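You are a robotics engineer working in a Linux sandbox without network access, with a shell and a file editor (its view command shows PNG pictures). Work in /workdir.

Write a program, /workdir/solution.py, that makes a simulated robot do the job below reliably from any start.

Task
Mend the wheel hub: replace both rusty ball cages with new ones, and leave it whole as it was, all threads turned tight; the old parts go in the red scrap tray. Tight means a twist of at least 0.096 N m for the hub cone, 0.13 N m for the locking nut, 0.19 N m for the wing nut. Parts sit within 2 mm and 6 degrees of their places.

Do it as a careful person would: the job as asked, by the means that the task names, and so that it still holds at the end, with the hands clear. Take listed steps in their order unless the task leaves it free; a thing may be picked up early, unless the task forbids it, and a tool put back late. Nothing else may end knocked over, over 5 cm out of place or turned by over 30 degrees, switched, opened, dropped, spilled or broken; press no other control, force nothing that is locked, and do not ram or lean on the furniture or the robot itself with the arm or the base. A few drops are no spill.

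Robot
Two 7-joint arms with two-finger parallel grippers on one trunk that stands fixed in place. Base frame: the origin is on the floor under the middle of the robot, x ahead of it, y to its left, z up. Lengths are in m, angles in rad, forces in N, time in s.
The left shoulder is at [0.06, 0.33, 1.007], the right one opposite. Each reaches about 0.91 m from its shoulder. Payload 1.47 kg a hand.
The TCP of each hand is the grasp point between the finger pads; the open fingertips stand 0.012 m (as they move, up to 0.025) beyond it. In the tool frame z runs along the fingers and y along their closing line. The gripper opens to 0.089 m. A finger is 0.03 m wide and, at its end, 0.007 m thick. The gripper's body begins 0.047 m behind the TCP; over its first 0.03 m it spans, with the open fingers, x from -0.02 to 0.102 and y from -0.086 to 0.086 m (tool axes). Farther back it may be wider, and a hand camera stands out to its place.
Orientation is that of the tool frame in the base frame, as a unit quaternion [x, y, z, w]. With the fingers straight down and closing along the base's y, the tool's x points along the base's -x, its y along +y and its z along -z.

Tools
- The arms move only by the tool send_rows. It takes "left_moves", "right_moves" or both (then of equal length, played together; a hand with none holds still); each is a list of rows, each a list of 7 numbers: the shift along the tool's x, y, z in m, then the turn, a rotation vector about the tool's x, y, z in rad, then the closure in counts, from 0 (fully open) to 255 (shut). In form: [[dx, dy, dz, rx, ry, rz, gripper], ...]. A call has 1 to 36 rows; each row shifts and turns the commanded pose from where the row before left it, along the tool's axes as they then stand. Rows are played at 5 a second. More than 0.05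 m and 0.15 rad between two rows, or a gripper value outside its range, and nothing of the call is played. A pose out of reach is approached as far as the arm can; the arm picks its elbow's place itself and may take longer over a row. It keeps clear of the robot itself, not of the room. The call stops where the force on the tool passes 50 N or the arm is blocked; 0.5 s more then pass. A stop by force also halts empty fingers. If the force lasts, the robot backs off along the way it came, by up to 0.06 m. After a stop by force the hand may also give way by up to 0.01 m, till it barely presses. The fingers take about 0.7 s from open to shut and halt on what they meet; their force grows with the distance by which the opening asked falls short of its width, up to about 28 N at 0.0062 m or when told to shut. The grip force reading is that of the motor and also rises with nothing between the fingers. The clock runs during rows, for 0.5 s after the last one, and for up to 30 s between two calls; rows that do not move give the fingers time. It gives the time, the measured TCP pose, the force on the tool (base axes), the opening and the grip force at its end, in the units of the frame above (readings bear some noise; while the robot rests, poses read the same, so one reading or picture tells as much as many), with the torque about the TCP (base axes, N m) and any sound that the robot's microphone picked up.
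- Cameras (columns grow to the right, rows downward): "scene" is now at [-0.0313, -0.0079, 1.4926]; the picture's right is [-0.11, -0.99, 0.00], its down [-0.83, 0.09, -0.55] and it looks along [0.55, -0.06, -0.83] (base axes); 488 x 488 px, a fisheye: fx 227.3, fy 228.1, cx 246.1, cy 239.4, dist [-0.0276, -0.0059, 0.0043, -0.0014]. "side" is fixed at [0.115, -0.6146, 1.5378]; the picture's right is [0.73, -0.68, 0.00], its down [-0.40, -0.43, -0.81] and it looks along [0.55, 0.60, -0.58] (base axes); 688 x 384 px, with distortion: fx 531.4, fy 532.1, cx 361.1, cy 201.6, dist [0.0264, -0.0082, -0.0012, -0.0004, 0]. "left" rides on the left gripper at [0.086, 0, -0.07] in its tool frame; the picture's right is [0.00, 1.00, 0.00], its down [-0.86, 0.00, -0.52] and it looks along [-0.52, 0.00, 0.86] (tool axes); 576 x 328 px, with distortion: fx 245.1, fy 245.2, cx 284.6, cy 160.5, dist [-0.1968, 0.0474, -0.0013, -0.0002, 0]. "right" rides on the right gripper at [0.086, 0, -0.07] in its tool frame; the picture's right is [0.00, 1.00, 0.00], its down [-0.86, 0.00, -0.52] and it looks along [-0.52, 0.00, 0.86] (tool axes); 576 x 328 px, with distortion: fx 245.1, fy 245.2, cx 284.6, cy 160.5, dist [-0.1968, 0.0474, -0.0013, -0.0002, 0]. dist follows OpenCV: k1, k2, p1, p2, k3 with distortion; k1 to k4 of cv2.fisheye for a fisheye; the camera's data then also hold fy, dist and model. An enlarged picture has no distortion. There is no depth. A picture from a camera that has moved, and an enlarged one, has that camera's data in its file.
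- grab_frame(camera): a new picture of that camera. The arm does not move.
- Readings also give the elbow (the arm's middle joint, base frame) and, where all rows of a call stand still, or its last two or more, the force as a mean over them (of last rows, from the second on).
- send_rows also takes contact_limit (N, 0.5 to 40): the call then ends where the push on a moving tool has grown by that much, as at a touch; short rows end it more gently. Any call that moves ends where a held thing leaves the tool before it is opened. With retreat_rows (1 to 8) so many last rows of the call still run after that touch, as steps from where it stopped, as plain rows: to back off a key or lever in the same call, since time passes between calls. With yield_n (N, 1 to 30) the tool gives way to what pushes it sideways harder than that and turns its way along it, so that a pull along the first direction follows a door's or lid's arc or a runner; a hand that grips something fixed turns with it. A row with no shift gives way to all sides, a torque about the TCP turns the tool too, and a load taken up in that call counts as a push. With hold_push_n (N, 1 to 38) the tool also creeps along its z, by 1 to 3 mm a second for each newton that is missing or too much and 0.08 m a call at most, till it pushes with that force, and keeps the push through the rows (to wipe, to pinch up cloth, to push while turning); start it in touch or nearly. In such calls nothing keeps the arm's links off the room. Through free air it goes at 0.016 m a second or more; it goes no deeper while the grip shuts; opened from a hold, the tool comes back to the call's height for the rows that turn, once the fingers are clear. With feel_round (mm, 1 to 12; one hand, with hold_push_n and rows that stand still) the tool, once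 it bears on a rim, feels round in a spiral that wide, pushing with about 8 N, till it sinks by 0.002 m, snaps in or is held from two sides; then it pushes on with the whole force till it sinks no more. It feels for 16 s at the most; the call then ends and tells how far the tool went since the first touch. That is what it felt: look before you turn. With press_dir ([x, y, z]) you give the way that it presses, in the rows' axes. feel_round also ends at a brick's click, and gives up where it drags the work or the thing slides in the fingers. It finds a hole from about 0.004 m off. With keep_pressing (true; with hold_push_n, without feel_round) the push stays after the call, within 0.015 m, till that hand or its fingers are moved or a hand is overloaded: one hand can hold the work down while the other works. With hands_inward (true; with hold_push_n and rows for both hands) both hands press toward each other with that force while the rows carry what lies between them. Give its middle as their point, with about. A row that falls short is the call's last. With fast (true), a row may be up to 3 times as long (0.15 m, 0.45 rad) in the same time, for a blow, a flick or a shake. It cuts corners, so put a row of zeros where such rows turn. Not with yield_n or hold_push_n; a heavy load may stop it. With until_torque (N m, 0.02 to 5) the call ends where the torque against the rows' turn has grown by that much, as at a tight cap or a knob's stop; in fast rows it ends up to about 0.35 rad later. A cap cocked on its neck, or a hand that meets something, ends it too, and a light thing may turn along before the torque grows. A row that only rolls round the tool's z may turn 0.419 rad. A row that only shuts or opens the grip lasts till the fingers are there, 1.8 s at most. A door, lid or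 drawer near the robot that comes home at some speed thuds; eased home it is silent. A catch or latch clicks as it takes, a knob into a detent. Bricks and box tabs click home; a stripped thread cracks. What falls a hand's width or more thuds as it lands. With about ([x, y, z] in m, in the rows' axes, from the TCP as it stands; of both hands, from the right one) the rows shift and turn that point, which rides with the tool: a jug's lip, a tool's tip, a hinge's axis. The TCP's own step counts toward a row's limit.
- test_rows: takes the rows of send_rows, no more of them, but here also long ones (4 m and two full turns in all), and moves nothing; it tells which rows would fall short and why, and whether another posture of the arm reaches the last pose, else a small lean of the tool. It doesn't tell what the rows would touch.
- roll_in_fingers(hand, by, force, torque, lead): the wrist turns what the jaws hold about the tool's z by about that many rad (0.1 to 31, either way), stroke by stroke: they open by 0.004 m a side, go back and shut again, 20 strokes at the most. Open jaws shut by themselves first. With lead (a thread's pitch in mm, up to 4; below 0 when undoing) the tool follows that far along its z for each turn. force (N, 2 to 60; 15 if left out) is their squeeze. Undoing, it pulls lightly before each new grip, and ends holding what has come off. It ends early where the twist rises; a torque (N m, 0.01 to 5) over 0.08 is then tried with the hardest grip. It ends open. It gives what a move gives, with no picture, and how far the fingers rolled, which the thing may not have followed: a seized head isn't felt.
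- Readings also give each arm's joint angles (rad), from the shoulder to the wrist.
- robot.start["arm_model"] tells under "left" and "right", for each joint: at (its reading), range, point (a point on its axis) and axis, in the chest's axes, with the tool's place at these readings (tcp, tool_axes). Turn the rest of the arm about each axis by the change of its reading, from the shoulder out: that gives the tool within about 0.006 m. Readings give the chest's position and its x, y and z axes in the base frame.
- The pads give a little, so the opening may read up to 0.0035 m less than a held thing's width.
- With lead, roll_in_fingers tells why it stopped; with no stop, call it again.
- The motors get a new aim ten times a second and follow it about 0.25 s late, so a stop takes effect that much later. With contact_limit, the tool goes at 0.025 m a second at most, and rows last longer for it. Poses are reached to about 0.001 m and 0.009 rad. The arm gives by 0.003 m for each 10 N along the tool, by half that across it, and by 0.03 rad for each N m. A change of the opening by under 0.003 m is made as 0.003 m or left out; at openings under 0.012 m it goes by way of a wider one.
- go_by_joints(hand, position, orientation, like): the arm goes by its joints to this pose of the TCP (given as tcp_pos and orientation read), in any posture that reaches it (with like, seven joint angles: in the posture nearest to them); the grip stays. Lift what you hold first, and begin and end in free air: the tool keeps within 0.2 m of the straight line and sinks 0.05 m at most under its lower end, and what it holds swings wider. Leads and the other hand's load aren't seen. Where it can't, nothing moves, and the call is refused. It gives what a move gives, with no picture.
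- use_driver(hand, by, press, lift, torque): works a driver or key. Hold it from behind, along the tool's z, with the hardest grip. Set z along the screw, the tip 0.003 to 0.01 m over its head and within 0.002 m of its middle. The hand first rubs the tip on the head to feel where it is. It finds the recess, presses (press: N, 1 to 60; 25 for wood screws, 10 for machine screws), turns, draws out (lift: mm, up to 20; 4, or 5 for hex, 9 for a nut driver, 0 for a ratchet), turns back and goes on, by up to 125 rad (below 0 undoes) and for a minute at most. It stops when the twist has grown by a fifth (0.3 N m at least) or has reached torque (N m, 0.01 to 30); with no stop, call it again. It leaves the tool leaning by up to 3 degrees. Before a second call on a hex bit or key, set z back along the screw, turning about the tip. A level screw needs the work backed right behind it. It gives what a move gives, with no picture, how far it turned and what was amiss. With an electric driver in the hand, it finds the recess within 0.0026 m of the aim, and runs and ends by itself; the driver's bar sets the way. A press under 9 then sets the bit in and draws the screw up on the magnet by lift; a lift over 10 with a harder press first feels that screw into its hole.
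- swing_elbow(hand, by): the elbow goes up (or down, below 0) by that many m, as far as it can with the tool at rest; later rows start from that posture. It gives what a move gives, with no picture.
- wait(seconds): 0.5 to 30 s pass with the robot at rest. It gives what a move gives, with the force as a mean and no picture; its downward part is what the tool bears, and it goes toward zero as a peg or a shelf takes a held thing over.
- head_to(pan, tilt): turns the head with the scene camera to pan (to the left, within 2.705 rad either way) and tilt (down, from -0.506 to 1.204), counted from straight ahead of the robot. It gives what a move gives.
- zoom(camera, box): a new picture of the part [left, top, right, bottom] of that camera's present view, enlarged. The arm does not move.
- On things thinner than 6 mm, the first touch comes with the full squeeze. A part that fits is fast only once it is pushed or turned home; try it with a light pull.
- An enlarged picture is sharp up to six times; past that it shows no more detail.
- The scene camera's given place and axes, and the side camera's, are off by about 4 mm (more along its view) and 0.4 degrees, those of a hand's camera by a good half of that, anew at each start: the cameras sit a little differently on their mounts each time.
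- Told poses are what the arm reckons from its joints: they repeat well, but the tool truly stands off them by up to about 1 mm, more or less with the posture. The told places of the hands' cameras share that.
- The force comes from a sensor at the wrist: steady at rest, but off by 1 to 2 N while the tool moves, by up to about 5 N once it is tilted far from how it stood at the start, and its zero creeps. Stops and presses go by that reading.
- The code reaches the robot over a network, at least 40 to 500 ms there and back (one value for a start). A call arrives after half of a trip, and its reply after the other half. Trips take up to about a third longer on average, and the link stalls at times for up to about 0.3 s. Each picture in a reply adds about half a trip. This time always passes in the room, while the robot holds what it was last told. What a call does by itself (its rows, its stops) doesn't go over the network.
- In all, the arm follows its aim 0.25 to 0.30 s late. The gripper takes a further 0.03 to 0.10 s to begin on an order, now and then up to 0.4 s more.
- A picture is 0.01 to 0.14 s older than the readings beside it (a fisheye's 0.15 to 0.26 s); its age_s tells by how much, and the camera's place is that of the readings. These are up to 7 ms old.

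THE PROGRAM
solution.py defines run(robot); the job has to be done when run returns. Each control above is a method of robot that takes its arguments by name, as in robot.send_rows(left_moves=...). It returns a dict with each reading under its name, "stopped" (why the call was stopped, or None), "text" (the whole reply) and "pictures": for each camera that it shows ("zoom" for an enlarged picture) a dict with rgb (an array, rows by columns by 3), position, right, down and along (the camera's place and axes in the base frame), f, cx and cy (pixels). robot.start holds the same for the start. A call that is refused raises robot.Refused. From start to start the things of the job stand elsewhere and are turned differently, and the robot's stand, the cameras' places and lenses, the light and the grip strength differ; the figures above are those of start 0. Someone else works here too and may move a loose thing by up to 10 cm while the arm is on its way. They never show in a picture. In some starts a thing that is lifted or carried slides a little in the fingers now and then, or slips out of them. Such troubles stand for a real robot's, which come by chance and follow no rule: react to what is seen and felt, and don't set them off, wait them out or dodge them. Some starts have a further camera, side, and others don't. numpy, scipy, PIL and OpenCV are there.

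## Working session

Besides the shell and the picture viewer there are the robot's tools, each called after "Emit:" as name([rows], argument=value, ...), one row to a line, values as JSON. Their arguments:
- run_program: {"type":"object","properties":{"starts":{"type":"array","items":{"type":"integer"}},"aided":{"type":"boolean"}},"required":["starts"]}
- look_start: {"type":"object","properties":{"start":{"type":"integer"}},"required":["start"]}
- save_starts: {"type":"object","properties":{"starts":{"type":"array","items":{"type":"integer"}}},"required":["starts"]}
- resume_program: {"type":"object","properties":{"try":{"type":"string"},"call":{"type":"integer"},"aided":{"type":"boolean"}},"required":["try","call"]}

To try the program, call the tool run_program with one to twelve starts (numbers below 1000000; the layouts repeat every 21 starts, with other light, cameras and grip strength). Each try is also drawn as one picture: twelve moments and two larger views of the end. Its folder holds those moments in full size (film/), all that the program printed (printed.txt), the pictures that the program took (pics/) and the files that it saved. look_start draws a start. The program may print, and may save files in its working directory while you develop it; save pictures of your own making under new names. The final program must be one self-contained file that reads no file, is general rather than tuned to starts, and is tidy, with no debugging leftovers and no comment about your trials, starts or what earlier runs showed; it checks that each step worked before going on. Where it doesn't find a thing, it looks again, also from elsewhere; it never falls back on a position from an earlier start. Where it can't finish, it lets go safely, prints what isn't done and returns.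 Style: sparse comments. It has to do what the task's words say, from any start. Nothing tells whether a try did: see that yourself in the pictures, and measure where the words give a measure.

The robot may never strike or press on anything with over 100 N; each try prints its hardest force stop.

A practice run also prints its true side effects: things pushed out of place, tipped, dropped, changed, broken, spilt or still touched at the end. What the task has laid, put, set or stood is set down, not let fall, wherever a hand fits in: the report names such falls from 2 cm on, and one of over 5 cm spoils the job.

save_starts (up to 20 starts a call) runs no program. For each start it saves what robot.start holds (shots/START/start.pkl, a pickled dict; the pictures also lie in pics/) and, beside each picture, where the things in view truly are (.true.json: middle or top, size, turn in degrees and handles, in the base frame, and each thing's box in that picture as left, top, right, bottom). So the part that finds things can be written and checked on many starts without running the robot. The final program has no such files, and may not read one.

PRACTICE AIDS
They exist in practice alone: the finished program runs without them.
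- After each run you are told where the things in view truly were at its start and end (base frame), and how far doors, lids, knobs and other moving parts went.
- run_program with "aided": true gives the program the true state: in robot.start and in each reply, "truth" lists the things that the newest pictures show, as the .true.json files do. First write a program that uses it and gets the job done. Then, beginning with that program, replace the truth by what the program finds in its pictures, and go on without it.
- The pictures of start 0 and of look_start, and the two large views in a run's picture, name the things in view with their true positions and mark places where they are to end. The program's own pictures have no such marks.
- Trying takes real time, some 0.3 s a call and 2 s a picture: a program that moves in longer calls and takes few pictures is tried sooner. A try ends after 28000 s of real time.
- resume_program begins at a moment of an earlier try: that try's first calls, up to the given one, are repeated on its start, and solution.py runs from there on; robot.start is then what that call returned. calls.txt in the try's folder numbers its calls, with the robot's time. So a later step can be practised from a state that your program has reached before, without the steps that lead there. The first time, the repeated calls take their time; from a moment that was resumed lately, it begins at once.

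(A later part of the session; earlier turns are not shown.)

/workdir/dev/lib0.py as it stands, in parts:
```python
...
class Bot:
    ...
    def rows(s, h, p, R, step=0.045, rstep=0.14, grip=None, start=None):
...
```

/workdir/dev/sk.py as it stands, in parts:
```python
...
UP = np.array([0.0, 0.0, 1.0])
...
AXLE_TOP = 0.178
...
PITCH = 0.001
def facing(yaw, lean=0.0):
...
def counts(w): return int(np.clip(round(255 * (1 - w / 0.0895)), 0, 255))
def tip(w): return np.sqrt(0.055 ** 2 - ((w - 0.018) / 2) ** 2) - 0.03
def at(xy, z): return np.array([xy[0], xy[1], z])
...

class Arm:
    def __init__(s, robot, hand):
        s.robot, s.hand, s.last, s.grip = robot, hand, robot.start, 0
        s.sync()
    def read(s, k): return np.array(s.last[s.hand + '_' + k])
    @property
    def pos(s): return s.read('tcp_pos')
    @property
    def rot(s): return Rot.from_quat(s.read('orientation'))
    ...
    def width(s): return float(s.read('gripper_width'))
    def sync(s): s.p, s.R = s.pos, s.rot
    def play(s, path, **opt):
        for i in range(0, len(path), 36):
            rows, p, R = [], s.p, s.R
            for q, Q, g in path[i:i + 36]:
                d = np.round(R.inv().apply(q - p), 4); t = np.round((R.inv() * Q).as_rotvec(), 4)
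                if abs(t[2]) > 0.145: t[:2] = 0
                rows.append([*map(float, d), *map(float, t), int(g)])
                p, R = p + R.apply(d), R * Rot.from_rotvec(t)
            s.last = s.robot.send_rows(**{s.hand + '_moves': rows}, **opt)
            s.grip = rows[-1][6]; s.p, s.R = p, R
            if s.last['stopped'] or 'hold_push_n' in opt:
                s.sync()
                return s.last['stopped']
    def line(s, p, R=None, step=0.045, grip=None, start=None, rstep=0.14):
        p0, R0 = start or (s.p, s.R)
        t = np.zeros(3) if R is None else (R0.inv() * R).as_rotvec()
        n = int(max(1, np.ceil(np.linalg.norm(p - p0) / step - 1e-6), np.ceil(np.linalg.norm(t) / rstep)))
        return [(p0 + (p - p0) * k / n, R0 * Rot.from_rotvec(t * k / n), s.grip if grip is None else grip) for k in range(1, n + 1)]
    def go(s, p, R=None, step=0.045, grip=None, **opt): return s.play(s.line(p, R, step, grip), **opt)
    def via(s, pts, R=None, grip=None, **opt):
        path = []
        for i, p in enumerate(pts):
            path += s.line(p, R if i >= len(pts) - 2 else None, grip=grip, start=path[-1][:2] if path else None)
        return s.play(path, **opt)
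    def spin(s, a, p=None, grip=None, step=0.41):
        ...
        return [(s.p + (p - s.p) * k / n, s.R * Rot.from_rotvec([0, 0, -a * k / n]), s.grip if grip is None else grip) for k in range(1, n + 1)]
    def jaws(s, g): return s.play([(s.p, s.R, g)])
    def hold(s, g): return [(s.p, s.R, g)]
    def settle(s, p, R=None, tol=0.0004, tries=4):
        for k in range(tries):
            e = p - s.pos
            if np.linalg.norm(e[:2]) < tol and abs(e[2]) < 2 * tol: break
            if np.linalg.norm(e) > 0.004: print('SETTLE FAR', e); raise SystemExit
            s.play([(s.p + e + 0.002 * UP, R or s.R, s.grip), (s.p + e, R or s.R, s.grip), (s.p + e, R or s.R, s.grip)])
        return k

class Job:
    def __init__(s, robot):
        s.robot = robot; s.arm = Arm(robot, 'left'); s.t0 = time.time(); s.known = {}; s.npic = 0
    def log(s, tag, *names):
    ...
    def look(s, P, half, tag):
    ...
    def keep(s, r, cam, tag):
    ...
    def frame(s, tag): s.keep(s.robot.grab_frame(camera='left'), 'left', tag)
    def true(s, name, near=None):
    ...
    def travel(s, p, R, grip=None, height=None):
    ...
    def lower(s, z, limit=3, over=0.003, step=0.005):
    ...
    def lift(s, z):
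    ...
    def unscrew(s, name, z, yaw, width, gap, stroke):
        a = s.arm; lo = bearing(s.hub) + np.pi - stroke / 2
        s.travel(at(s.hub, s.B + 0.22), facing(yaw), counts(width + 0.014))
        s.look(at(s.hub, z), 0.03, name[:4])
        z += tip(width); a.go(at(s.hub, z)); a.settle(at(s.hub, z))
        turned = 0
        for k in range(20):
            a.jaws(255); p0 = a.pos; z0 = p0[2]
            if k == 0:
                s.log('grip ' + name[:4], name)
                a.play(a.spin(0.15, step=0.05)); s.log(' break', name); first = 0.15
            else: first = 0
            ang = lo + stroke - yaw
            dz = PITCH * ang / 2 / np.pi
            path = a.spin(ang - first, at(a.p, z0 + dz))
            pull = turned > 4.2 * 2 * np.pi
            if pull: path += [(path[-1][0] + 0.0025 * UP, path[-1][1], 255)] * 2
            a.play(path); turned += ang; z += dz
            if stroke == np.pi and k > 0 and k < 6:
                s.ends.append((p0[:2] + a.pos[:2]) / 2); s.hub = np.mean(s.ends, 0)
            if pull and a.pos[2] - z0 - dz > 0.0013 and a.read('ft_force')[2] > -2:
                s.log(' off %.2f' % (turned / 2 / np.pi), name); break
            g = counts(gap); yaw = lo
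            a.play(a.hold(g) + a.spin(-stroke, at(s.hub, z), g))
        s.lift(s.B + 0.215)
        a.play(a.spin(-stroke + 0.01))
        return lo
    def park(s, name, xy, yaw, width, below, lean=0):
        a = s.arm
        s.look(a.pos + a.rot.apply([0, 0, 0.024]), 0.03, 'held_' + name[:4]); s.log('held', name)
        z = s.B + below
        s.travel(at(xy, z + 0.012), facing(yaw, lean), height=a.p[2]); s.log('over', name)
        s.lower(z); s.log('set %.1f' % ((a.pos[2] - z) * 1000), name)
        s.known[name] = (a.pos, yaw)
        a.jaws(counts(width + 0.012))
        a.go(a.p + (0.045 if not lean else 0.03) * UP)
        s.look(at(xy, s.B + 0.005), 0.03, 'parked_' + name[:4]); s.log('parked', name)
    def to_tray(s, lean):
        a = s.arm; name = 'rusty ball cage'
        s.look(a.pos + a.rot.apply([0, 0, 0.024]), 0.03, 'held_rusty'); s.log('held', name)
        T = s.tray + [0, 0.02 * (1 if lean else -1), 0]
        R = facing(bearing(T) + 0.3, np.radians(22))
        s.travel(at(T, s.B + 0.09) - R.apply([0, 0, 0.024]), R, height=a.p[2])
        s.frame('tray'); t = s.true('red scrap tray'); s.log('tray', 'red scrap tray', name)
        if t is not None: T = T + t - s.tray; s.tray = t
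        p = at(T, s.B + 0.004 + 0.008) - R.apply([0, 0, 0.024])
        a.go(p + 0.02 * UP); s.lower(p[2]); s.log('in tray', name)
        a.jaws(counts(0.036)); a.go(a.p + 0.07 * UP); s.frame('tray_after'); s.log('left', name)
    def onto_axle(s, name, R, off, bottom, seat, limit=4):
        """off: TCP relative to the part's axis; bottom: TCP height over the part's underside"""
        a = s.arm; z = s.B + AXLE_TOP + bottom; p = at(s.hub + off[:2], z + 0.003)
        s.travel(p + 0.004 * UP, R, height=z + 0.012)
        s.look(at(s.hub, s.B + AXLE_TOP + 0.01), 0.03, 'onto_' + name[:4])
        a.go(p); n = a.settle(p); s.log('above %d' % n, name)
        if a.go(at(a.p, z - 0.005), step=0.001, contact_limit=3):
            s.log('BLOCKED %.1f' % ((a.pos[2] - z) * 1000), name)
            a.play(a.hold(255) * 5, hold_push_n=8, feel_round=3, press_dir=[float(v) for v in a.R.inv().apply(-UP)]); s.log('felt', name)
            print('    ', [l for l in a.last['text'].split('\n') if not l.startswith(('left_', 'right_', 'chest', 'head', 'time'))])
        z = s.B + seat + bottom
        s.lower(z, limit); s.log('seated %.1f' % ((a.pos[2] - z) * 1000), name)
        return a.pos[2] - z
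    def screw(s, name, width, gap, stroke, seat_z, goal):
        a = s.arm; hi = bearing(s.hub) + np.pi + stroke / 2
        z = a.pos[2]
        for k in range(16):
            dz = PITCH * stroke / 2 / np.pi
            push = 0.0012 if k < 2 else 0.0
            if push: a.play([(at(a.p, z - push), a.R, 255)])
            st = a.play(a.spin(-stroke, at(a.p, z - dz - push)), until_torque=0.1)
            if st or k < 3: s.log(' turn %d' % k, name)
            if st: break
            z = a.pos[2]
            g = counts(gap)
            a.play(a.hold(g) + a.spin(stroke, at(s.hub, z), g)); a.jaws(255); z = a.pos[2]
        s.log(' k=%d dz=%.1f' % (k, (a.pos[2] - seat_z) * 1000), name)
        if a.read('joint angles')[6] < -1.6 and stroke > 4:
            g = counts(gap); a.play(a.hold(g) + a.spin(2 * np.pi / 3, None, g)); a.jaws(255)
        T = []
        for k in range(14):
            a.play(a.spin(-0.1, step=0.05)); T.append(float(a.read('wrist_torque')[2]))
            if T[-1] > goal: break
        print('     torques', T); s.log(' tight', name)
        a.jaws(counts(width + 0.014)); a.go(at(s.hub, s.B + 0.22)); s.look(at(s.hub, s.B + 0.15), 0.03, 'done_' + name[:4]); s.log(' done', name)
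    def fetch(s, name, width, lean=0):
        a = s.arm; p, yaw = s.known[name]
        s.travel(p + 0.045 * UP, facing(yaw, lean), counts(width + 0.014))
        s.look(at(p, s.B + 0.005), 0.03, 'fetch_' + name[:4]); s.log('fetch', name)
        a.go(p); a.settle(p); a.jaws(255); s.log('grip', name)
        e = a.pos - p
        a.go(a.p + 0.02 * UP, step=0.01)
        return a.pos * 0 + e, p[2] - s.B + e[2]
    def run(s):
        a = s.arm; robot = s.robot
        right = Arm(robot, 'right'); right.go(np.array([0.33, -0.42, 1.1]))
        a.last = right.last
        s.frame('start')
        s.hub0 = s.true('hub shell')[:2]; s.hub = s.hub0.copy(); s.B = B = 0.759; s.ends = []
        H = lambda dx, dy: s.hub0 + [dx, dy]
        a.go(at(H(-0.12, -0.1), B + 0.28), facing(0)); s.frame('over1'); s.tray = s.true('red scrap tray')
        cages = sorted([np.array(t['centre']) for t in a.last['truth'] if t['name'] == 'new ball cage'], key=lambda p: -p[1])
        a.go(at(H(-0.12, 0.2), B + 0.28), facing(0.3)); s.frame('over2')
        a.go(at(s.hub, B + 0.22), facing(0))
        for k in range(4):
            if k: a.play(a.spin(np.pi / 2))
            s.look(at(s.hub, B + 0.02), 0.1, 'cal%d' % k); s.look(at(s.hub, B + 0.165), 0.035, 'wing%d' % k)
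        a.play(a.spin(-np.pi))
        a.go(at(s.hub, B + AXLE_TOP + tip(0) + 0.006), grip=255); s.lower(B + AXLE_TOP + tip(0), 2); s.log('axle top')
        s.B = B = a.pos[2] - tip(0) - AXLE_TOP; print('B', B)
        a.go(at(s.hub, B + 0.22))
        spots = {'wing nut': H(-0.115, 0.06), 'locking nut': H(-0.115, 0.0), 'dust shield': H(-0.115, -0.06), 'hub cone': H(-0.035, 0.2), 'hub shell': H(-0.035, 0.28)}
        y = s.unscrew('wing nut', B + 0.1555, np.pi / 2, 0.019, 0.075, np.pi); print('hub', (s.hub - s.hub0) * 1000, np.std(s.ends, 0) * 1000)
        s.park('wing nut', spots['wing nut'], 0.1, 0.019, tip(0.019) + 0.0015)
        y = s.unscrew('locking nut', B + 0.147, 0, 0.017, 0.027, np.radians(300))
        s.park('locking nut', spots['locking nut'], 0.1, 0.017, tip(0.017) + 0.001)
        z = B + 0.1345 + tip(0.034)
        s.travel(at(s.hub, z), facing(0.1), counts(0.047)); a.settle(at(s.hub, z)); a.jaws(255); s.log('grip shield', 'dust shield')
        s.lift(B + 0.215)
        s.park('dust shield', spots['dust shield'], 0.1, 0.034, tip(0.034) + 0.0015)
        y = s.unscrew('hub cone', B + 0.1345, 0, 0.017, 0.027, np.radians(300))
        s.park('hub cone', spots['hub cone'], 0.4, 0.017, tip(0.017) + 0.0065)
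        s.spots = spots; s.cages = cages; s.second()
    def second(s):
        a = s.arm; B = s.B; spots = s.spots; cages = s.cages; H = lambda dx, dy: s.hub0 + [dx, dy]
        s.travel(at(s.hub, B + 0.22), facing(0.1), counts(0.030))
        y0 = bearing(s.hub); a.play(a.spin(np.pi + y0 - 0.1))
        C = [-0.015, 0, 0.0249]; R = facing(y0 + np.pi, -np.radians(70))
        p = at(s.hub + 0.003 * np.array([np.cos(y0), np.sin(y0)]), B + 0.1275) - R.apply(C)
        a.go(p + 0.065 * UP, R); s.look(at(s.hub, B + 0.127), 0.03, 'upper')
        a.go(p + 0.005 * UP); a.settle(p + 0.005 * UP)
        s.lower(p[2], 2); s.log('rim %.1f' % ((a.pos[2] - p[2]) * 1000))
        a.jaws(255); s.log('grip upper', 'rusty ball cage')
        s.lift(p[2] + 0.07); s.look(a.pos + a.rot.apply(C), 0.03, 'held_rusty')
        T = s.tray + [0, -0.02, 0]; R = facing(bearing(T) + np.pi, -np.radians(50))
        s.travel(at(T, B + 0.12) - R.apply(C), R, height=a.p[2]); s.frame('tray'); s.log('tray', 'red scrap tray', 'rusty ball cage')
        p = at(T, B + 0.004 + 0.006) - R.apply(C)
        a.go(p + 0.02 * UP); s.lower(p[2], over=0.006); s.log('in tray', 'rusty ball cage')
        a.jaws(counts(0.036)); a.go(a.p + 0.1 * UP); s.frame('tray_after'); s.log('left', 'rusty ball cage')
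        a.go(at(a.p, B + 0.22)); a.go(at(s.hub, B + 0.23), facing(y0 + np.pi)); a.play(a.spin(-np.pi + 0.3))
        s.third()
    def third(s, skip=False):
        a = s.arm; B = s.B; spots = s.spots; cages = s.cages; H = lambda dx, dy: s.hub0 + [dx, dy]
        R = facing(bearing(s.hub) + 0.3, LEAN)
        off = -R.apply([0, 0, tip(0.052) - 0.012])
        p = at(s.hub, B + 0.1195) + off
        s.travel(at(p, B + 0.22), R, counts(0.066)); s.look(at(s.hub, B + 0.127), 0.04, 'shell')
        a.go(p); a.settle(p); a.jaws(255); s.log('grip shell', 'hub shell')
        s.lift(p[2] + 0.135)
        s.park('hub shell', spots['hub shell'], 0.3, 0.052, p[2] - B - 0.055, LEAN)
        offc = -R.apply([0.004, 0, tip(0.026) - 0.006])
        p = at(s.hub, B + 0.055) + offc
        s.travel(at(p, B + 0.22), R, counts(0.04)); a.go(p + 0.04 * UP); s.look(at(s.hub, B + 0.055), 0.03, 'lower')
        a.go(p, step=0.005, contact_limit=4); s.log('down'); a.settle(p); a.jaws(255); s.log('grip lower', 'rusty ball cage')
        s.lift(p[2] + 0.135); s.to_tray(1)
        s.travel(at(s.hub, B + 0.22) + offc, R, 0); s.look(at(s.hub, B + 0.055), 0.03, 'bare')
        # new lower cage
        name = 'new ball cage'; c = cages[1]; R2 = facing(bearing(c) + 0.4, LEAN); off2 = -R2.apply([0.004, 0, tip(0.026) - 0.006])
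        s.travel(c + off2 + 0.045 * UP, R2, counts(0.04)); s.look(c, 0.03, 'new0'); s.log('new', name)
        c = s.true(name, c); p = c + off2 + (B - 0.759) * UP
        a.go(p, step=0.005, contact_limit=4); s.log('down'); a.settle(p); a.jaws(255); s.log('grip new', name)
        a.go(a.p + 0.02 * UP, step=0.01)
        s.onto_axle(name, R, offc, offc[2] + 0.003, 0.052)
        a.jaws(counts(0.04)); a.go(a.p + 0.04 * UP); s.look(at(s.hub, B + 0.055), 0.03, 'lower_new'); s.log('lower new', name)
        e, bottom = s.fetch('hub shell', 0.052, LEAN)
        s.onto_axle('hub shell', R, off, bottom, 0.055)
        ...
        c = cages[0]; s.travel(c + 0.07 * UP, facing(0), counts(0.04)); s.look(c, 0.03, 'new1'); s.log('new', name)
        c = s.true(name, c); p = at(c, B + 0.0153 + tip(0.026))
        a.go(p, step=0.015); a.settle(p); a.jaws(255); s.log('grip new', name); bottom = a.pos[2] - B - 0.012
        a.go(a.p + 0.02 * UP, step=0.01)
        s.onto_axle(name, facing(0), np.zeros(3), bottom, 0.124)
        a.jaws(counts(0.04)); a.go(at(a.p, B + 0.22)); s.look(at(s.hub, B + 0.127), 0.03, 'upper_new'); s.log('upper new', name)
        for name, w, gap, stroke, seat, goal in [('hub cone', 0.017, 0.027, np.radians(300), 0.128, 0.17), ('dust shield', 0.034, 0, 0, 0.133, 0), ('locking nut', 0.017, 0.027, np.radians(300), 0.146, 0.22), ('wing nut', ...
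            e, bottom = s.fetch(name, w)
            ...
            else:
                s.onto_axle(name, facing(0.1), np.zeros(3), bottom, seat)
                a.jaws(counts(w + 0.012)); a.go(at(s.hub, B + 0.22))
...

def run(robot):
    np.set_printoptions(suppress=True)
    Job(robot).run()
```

```bash
cd /workdir && python3 - <<'E'
src=open('dev/sk.py').read()
# watch hook
src=src.replace("            s.grip = rows[-1][6]; s.p, s.R = p, R\n","            s.grip = rows[-1][6]; s.p, s.R = p, R\n            if s.hand == 'left': s.watch()\n")
src=src.replace("    def sync(s): s.p, s.R = s.pos, s.rot\n",'''    def sync(s): s.p, s.R = s.pos, s.rot
    seen = {}; held = None; rel = None
    def watch(s):
        r = s.last; T = [t for t in r.get('truth', []) if 'centre' in t]
        for t in T:
            c = np.array(t['centre'])
            if t['name'] in ('red scrap tray', 'axle jig', 'hub shell', 'wing nut', 'locking nut', 'dust shield', 'hub cone') and t['name'] != s.held:
                o = s.seen.get(t['name'])
                if o is not None and np.linalg.norm((c - o)[:2]) > 0.006: print('%4.0f ** MOVED' % r['time'], t['name'], o, '->', c, t['yaw'], t['tilt'], 'tcp', s.pos.round(3))
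                s.seen[t['name']] = c
        if s.held:
            s.seen.pop(s.held, None)
            c = [t for t in T if t['name'] == s.held]
            if c:
                t = min(c, key=lambda t: np.linalg.norm(np.array(t['centre']) - s.pos))
                rel = s.rot.inv().apply(np.array(t['centre']) - s.pos)
                if s.rel is None: s.rel = rel if np.linalg.norm(rel) < 0.05 else None
                elif np.linalg.norm(rel - s.rel) > 0.0019 and (len(c) > 1 or 'cage' not in s.held or np.linalg.norm(rel) < 0.05):
                    print('%4.0f ** SLIDE' % r['time'], s.held, ((rel - s.rel) * 1000).round(1), 'tilt', t['tilt'], 'w %.1f' % (s.width * 1000), 'tcp', s.pos.round(3)); s.rel = rel
            if s.width < 0.012 or 'left the tool' in (r['stopped'] or ''):
                print('%4.0f ** LOST' % r['time'], s.held, s.pos.round(3), s.width, r['stopped'], [l for l in r['text'].split('\\n') if not l.startswith(('left', 'right', 'chest', 'head', 'time', 'truth', 'stopped'))]); raise Lost
    def take(s, name): s.held, s.rel = name, None
''')
src=src.replace("class Arm:","class Lost(Exception): pass\nclass Arm:")
src=src.replace("    def jaws(s, g): return s.play([(s.p, s.R, g)])","    def jaws(s, g):\n        if g < 255: s.held = None\n        return s.play([(s.p, s.R, g)])")
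src=src.replace("        s.lift(s.B + 0.215)\n        a.play(a.spin(-stroke + 0.01))","        a.take(name); s.lift(s.B + 0.215)\n        a.play(a.spin(-stroke + 0.01))")
src=src.replace("s.log('grip shield', 'dust shield')","s.log('grip shield', 'dust shield'); a.take('dust shield')")
src=src.replace("s.log('grip upper', 'rusty ball cage')","s.log('grip upper', 'rusty ball cage'); a.take('rusty ball cage')")
src=src.replace("s.log('grip lower', 'rusty ball cage')","s.log('grip lower', 'rusty ball cage'); a.take('rusty ball cage')")
src=src.replace("s.log('grip shell', 'hub shell')","s.log('grip shell', 'hub shell'); a.take('hub shell')")
src=src.replace("s.log('grip new', name)","s.log('grip new', name); a.take(name)")
src=src.replace("a.jaws(255); s.log('grip', name)","a.jaws(255); s.log('grip', name); a.take(name)")
# tray
src=src.replace("        p = at(T, B + 0.004 + 0.006) - R.apply(C)\n        a.go(p + 0.02 * UP); s.lower(p[2], over=0.006)","        t = s.true('red scrap tray')\n        if t is not None: T = T + t - s.tray; s.tray = t\n        p = at(T, B + 0.004 + 0.0095) - R.apply(C)\n        a.go(p + 0.02 * UP); s.lower(p[2], over=0)")
src=src.replace("a.go(p + 0.02 * UP); s.lower(p[2]); s.log('in tray', name)","a.go(p + 0.02 * UP); s.lower(p[2], over=0); s.log('in tray', name)")
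# fetch follows the truth
src=src.replace("        a.go(p); a.settle(p); a.jaws(255); s.log('grip', name)","        s.frame('fetchf_' + name[:4]); t = s.true(name)\n        if t is not None and np.linalg.norm((t - s.parked[name])[:2]) > 0.002: p = p + at(t - s.parked[name], 0); a.go(p + 0.045 * UP)\n        a.go(p); a.settle(p); a.jaws(255); s.log('grip', name)")
src=src.replace("s.log('parked', name)","s.log('parked', name); s.parked[name] = s.true(name)")
src=src.replace("s.known = {};","s.known = {}; s.parked = {};")
# new upper cage deep
src=src.replace("p = at(c, B + 0.0153 + tip(0.026))","p = at(c, B + 0.011 + tip(0.026))")
src=src.replace("s.onto_axle(name, facing(0), np.zeros(3), bottom, 0.124)","s.onto_axle(name, facing(0), np.zeros(3), bottom, 0.128)")
src=src.replace("def onto_axle(s, name, R, off, bottom, seat, limit=4):","def onto_axle(s, name, R, off, bottom, seat, limit=4, entry=0):")
src=src.replace("z = s.B + AXLE_TOP + bottom; p = at(s.hub + off[:2], z + 0.003)\n        s.travel(p + 0.004 * UP, R, height=z + 0.012)","z = s.B + AXLE_TOP + bottom - entry; p = at(s.hub + off[:2], z + 0.003)\n        s.travel(p + 0.004 * UP, R, height=z + 0.012 + entry)")
src=src.replace("s.onto_axle(name, facing(0.1), np.zeros(3), bottom, seat)","s.onto_axle(name, facing(0.1), np.zeros(3), bottom, seat, entry=0.011)")
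old=src[src.index("    def screw(s"):src.index("    def fetch(s")]
new='''    def screw(s, name, width, gap, stroke, seat_z, goal):
        a = s.arm; a.held = None; room = stroke; T = []; slow = 0; turned = 0; g = counts(gap)
        sym = np.pi / 3 if stroke > 4 else np.pi
        yawof = lambda: np.arctan2(*a.rot.apply([-1, 0, 0])[1::-1])
        for k in range(80):
            if room < (0.25 if stroke > 4 else -0.5 if slow else 0.25):
                back = sym * np.floor((stroke + 0.3 - room) / sym)
                a.play(a.hold(g) + a.spin(back, at(s.hub, a.pos[2]), g)); a.jaws(255); room += back
            y0 = yawof()
            if slow:
                a.play(a.spin(-(0.1 if not T or T[-1] < 0.15 else 0.05), step=0.05)); T.append(float(a.read('wrist_torque')[2]))
                slow = 4 if T[-1] > 0.09 else slow - 1
            else:
                push = 0.0012 if turned < 9 else 0.0; z = a.pos[2]
                if push: a.play([(at(a.p, z - push), a.R, 255)])
                if a.play(a.spin(-room, at(a.p, z - PITCH * room / 2 / np.pi - push), step=0.27), until_torque=0.12):
                    slow = 4; s.log(' twist %.2f' % (turned / 2 / np.pi), name)
            d = (y0 - yawof() + 0.3) % (2 * np.pi) - 0.3; room -= d; turned += d
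            if T and T[-1] > goal or turned > 60: break
        print('     torques', T); s.log(' tight %.2f' % (turned / 2 / np.pi), name)
        a.jaws(counts(width + 0.014)); a.go(at(s.hub, s.B + 0.22)); s.look(at(s.hub, s.B + 0.15), 0.03, 'done_' + name[:4]); s.log(' done', name)
'''
src=src.replace(old,new)
src=src.replace("0.128, 0.17), ","0.128, 0.2), ").replace("0.146, 0.22)","0.146, 0.29)").replace("0.154, 0.3)]","0.154, 0.38)]")
src=src.replace("    Job(robot).run()","""    s = Job(robot)
    try: s.run()
    except Lost:
        a = s.arm; n = a.held; a.held = None; s.frame('lost0'); s.log('lost', n)
        a.last = robot.wait(seconds=2); s.keep(robot.grab_frame(camera='scene'), 'scene', 'lost_scene'); s.log('lost', n)
        a.go(at(a.p, s.B + 0.25), grip=0); s.frame('lost1'); s.log('lost', n)
    open('log.txt', 'w').write(''.join(LOG))
    for l in LOG:
        if any(k in l for k in ('**', 'BLOCK', 'STOP', 'FAR', 'lost', 'tight', 'upper new')): _print(l[:170], end='' if len(l) <= 170 else '\\n')
_print = print; LOG = []
def print(*a, **k): LOG.append(' '.join(map(str, a)) + '\\n')""")
src=src.replace("raise SystemExit","raise Lost")
open('dev/sk.py','w').write(src); open('solution.py','w').write(src)
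E
python3 -c "import ast;ast.parse(open('/workdir/solution.py').read())"; python3 - <<'E'
import json,glob
for n in range(20):
    t=json.load(open(glob.glob('/workdir/shots/%d/pics/*scene*.true.json'%n)[0])) if glob.glob('/workdir/shots/%d/pics/*scene*.true.json'%n) else None
    if t is None:
        import os; print(n,os.listdir('/workdir/shots/%d'%n)); continue
    t=t if isinstance(t,list) else t.get('things',t)
    print(n,[(x['name'][:5],x.get('centre'),x.get('yaw')) for x in t if x['name'] in('hub shell','red scrap tray') and 'centre' in x])
E
```

```text
0 [('hub s', [0.65, 0.15, 0.85], -90.0), ('red s', [0.653, -0.016, 0.771], -19.0)]
1 [('hub s', [0.65, 0.25, 0.85], -90.0), ('red s', [0.642, 0.066, 0.771], 98.0)]
2 [('hub s', [0.65, 0.05, 0.85], -90.0)]
3 [('hub s', [0.65, 0.2, 0.85], -90.0)]
4 [('hub s', [0.65, 0.15, 0.85], -90.0), ('red s', [0.643, -0.076, 0.771], 77.0)]
5 [('hub s', [0.6, 0.1, 0.85], -90.0), ('red s', [0.615, -0.13, 0.771], -90.0)]
6 [('hub s', [0.7, 0.15, 0.85], -90.0)]
7 [('hub s', [0.65, 0.15, 0.85], -90.0)]
8 [('hub s', [0.65, 0.2, 0.85], -90.0)]
9 [('hub s', [0.65, 0.1, 0.85], -90.0)]
10 [('hub s', [0.7, 0.1, 0.85], -90.0)]
11 [('hub s', [0.6, 0.1, 0.85], -90.0)]
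12 [('hub s', [0.7, 0.15, 0.85], -90.0)]
13 [('hub s', [0.65, 0.15, 0.85], -90.0)]
14 [('hub s', [0.65, 0.2, 0.85], -90.0)]
15 [('hub s', [0.65, 0.1, 0.85], -90.0)]
16 [('hub s', [0.7, 0.1, 0.85], -90.0)]
17 [('hub s', [0.65, 0.1, 0.85], -90.0), ('red s', [0.665, -0.13, 0.771], -90.0)]
18 [('hub s', [0.7, 0.1, 0.85], -90.0)]
19 [('hub s', [0.7, 0.1, 0.85], -90.0)]
```

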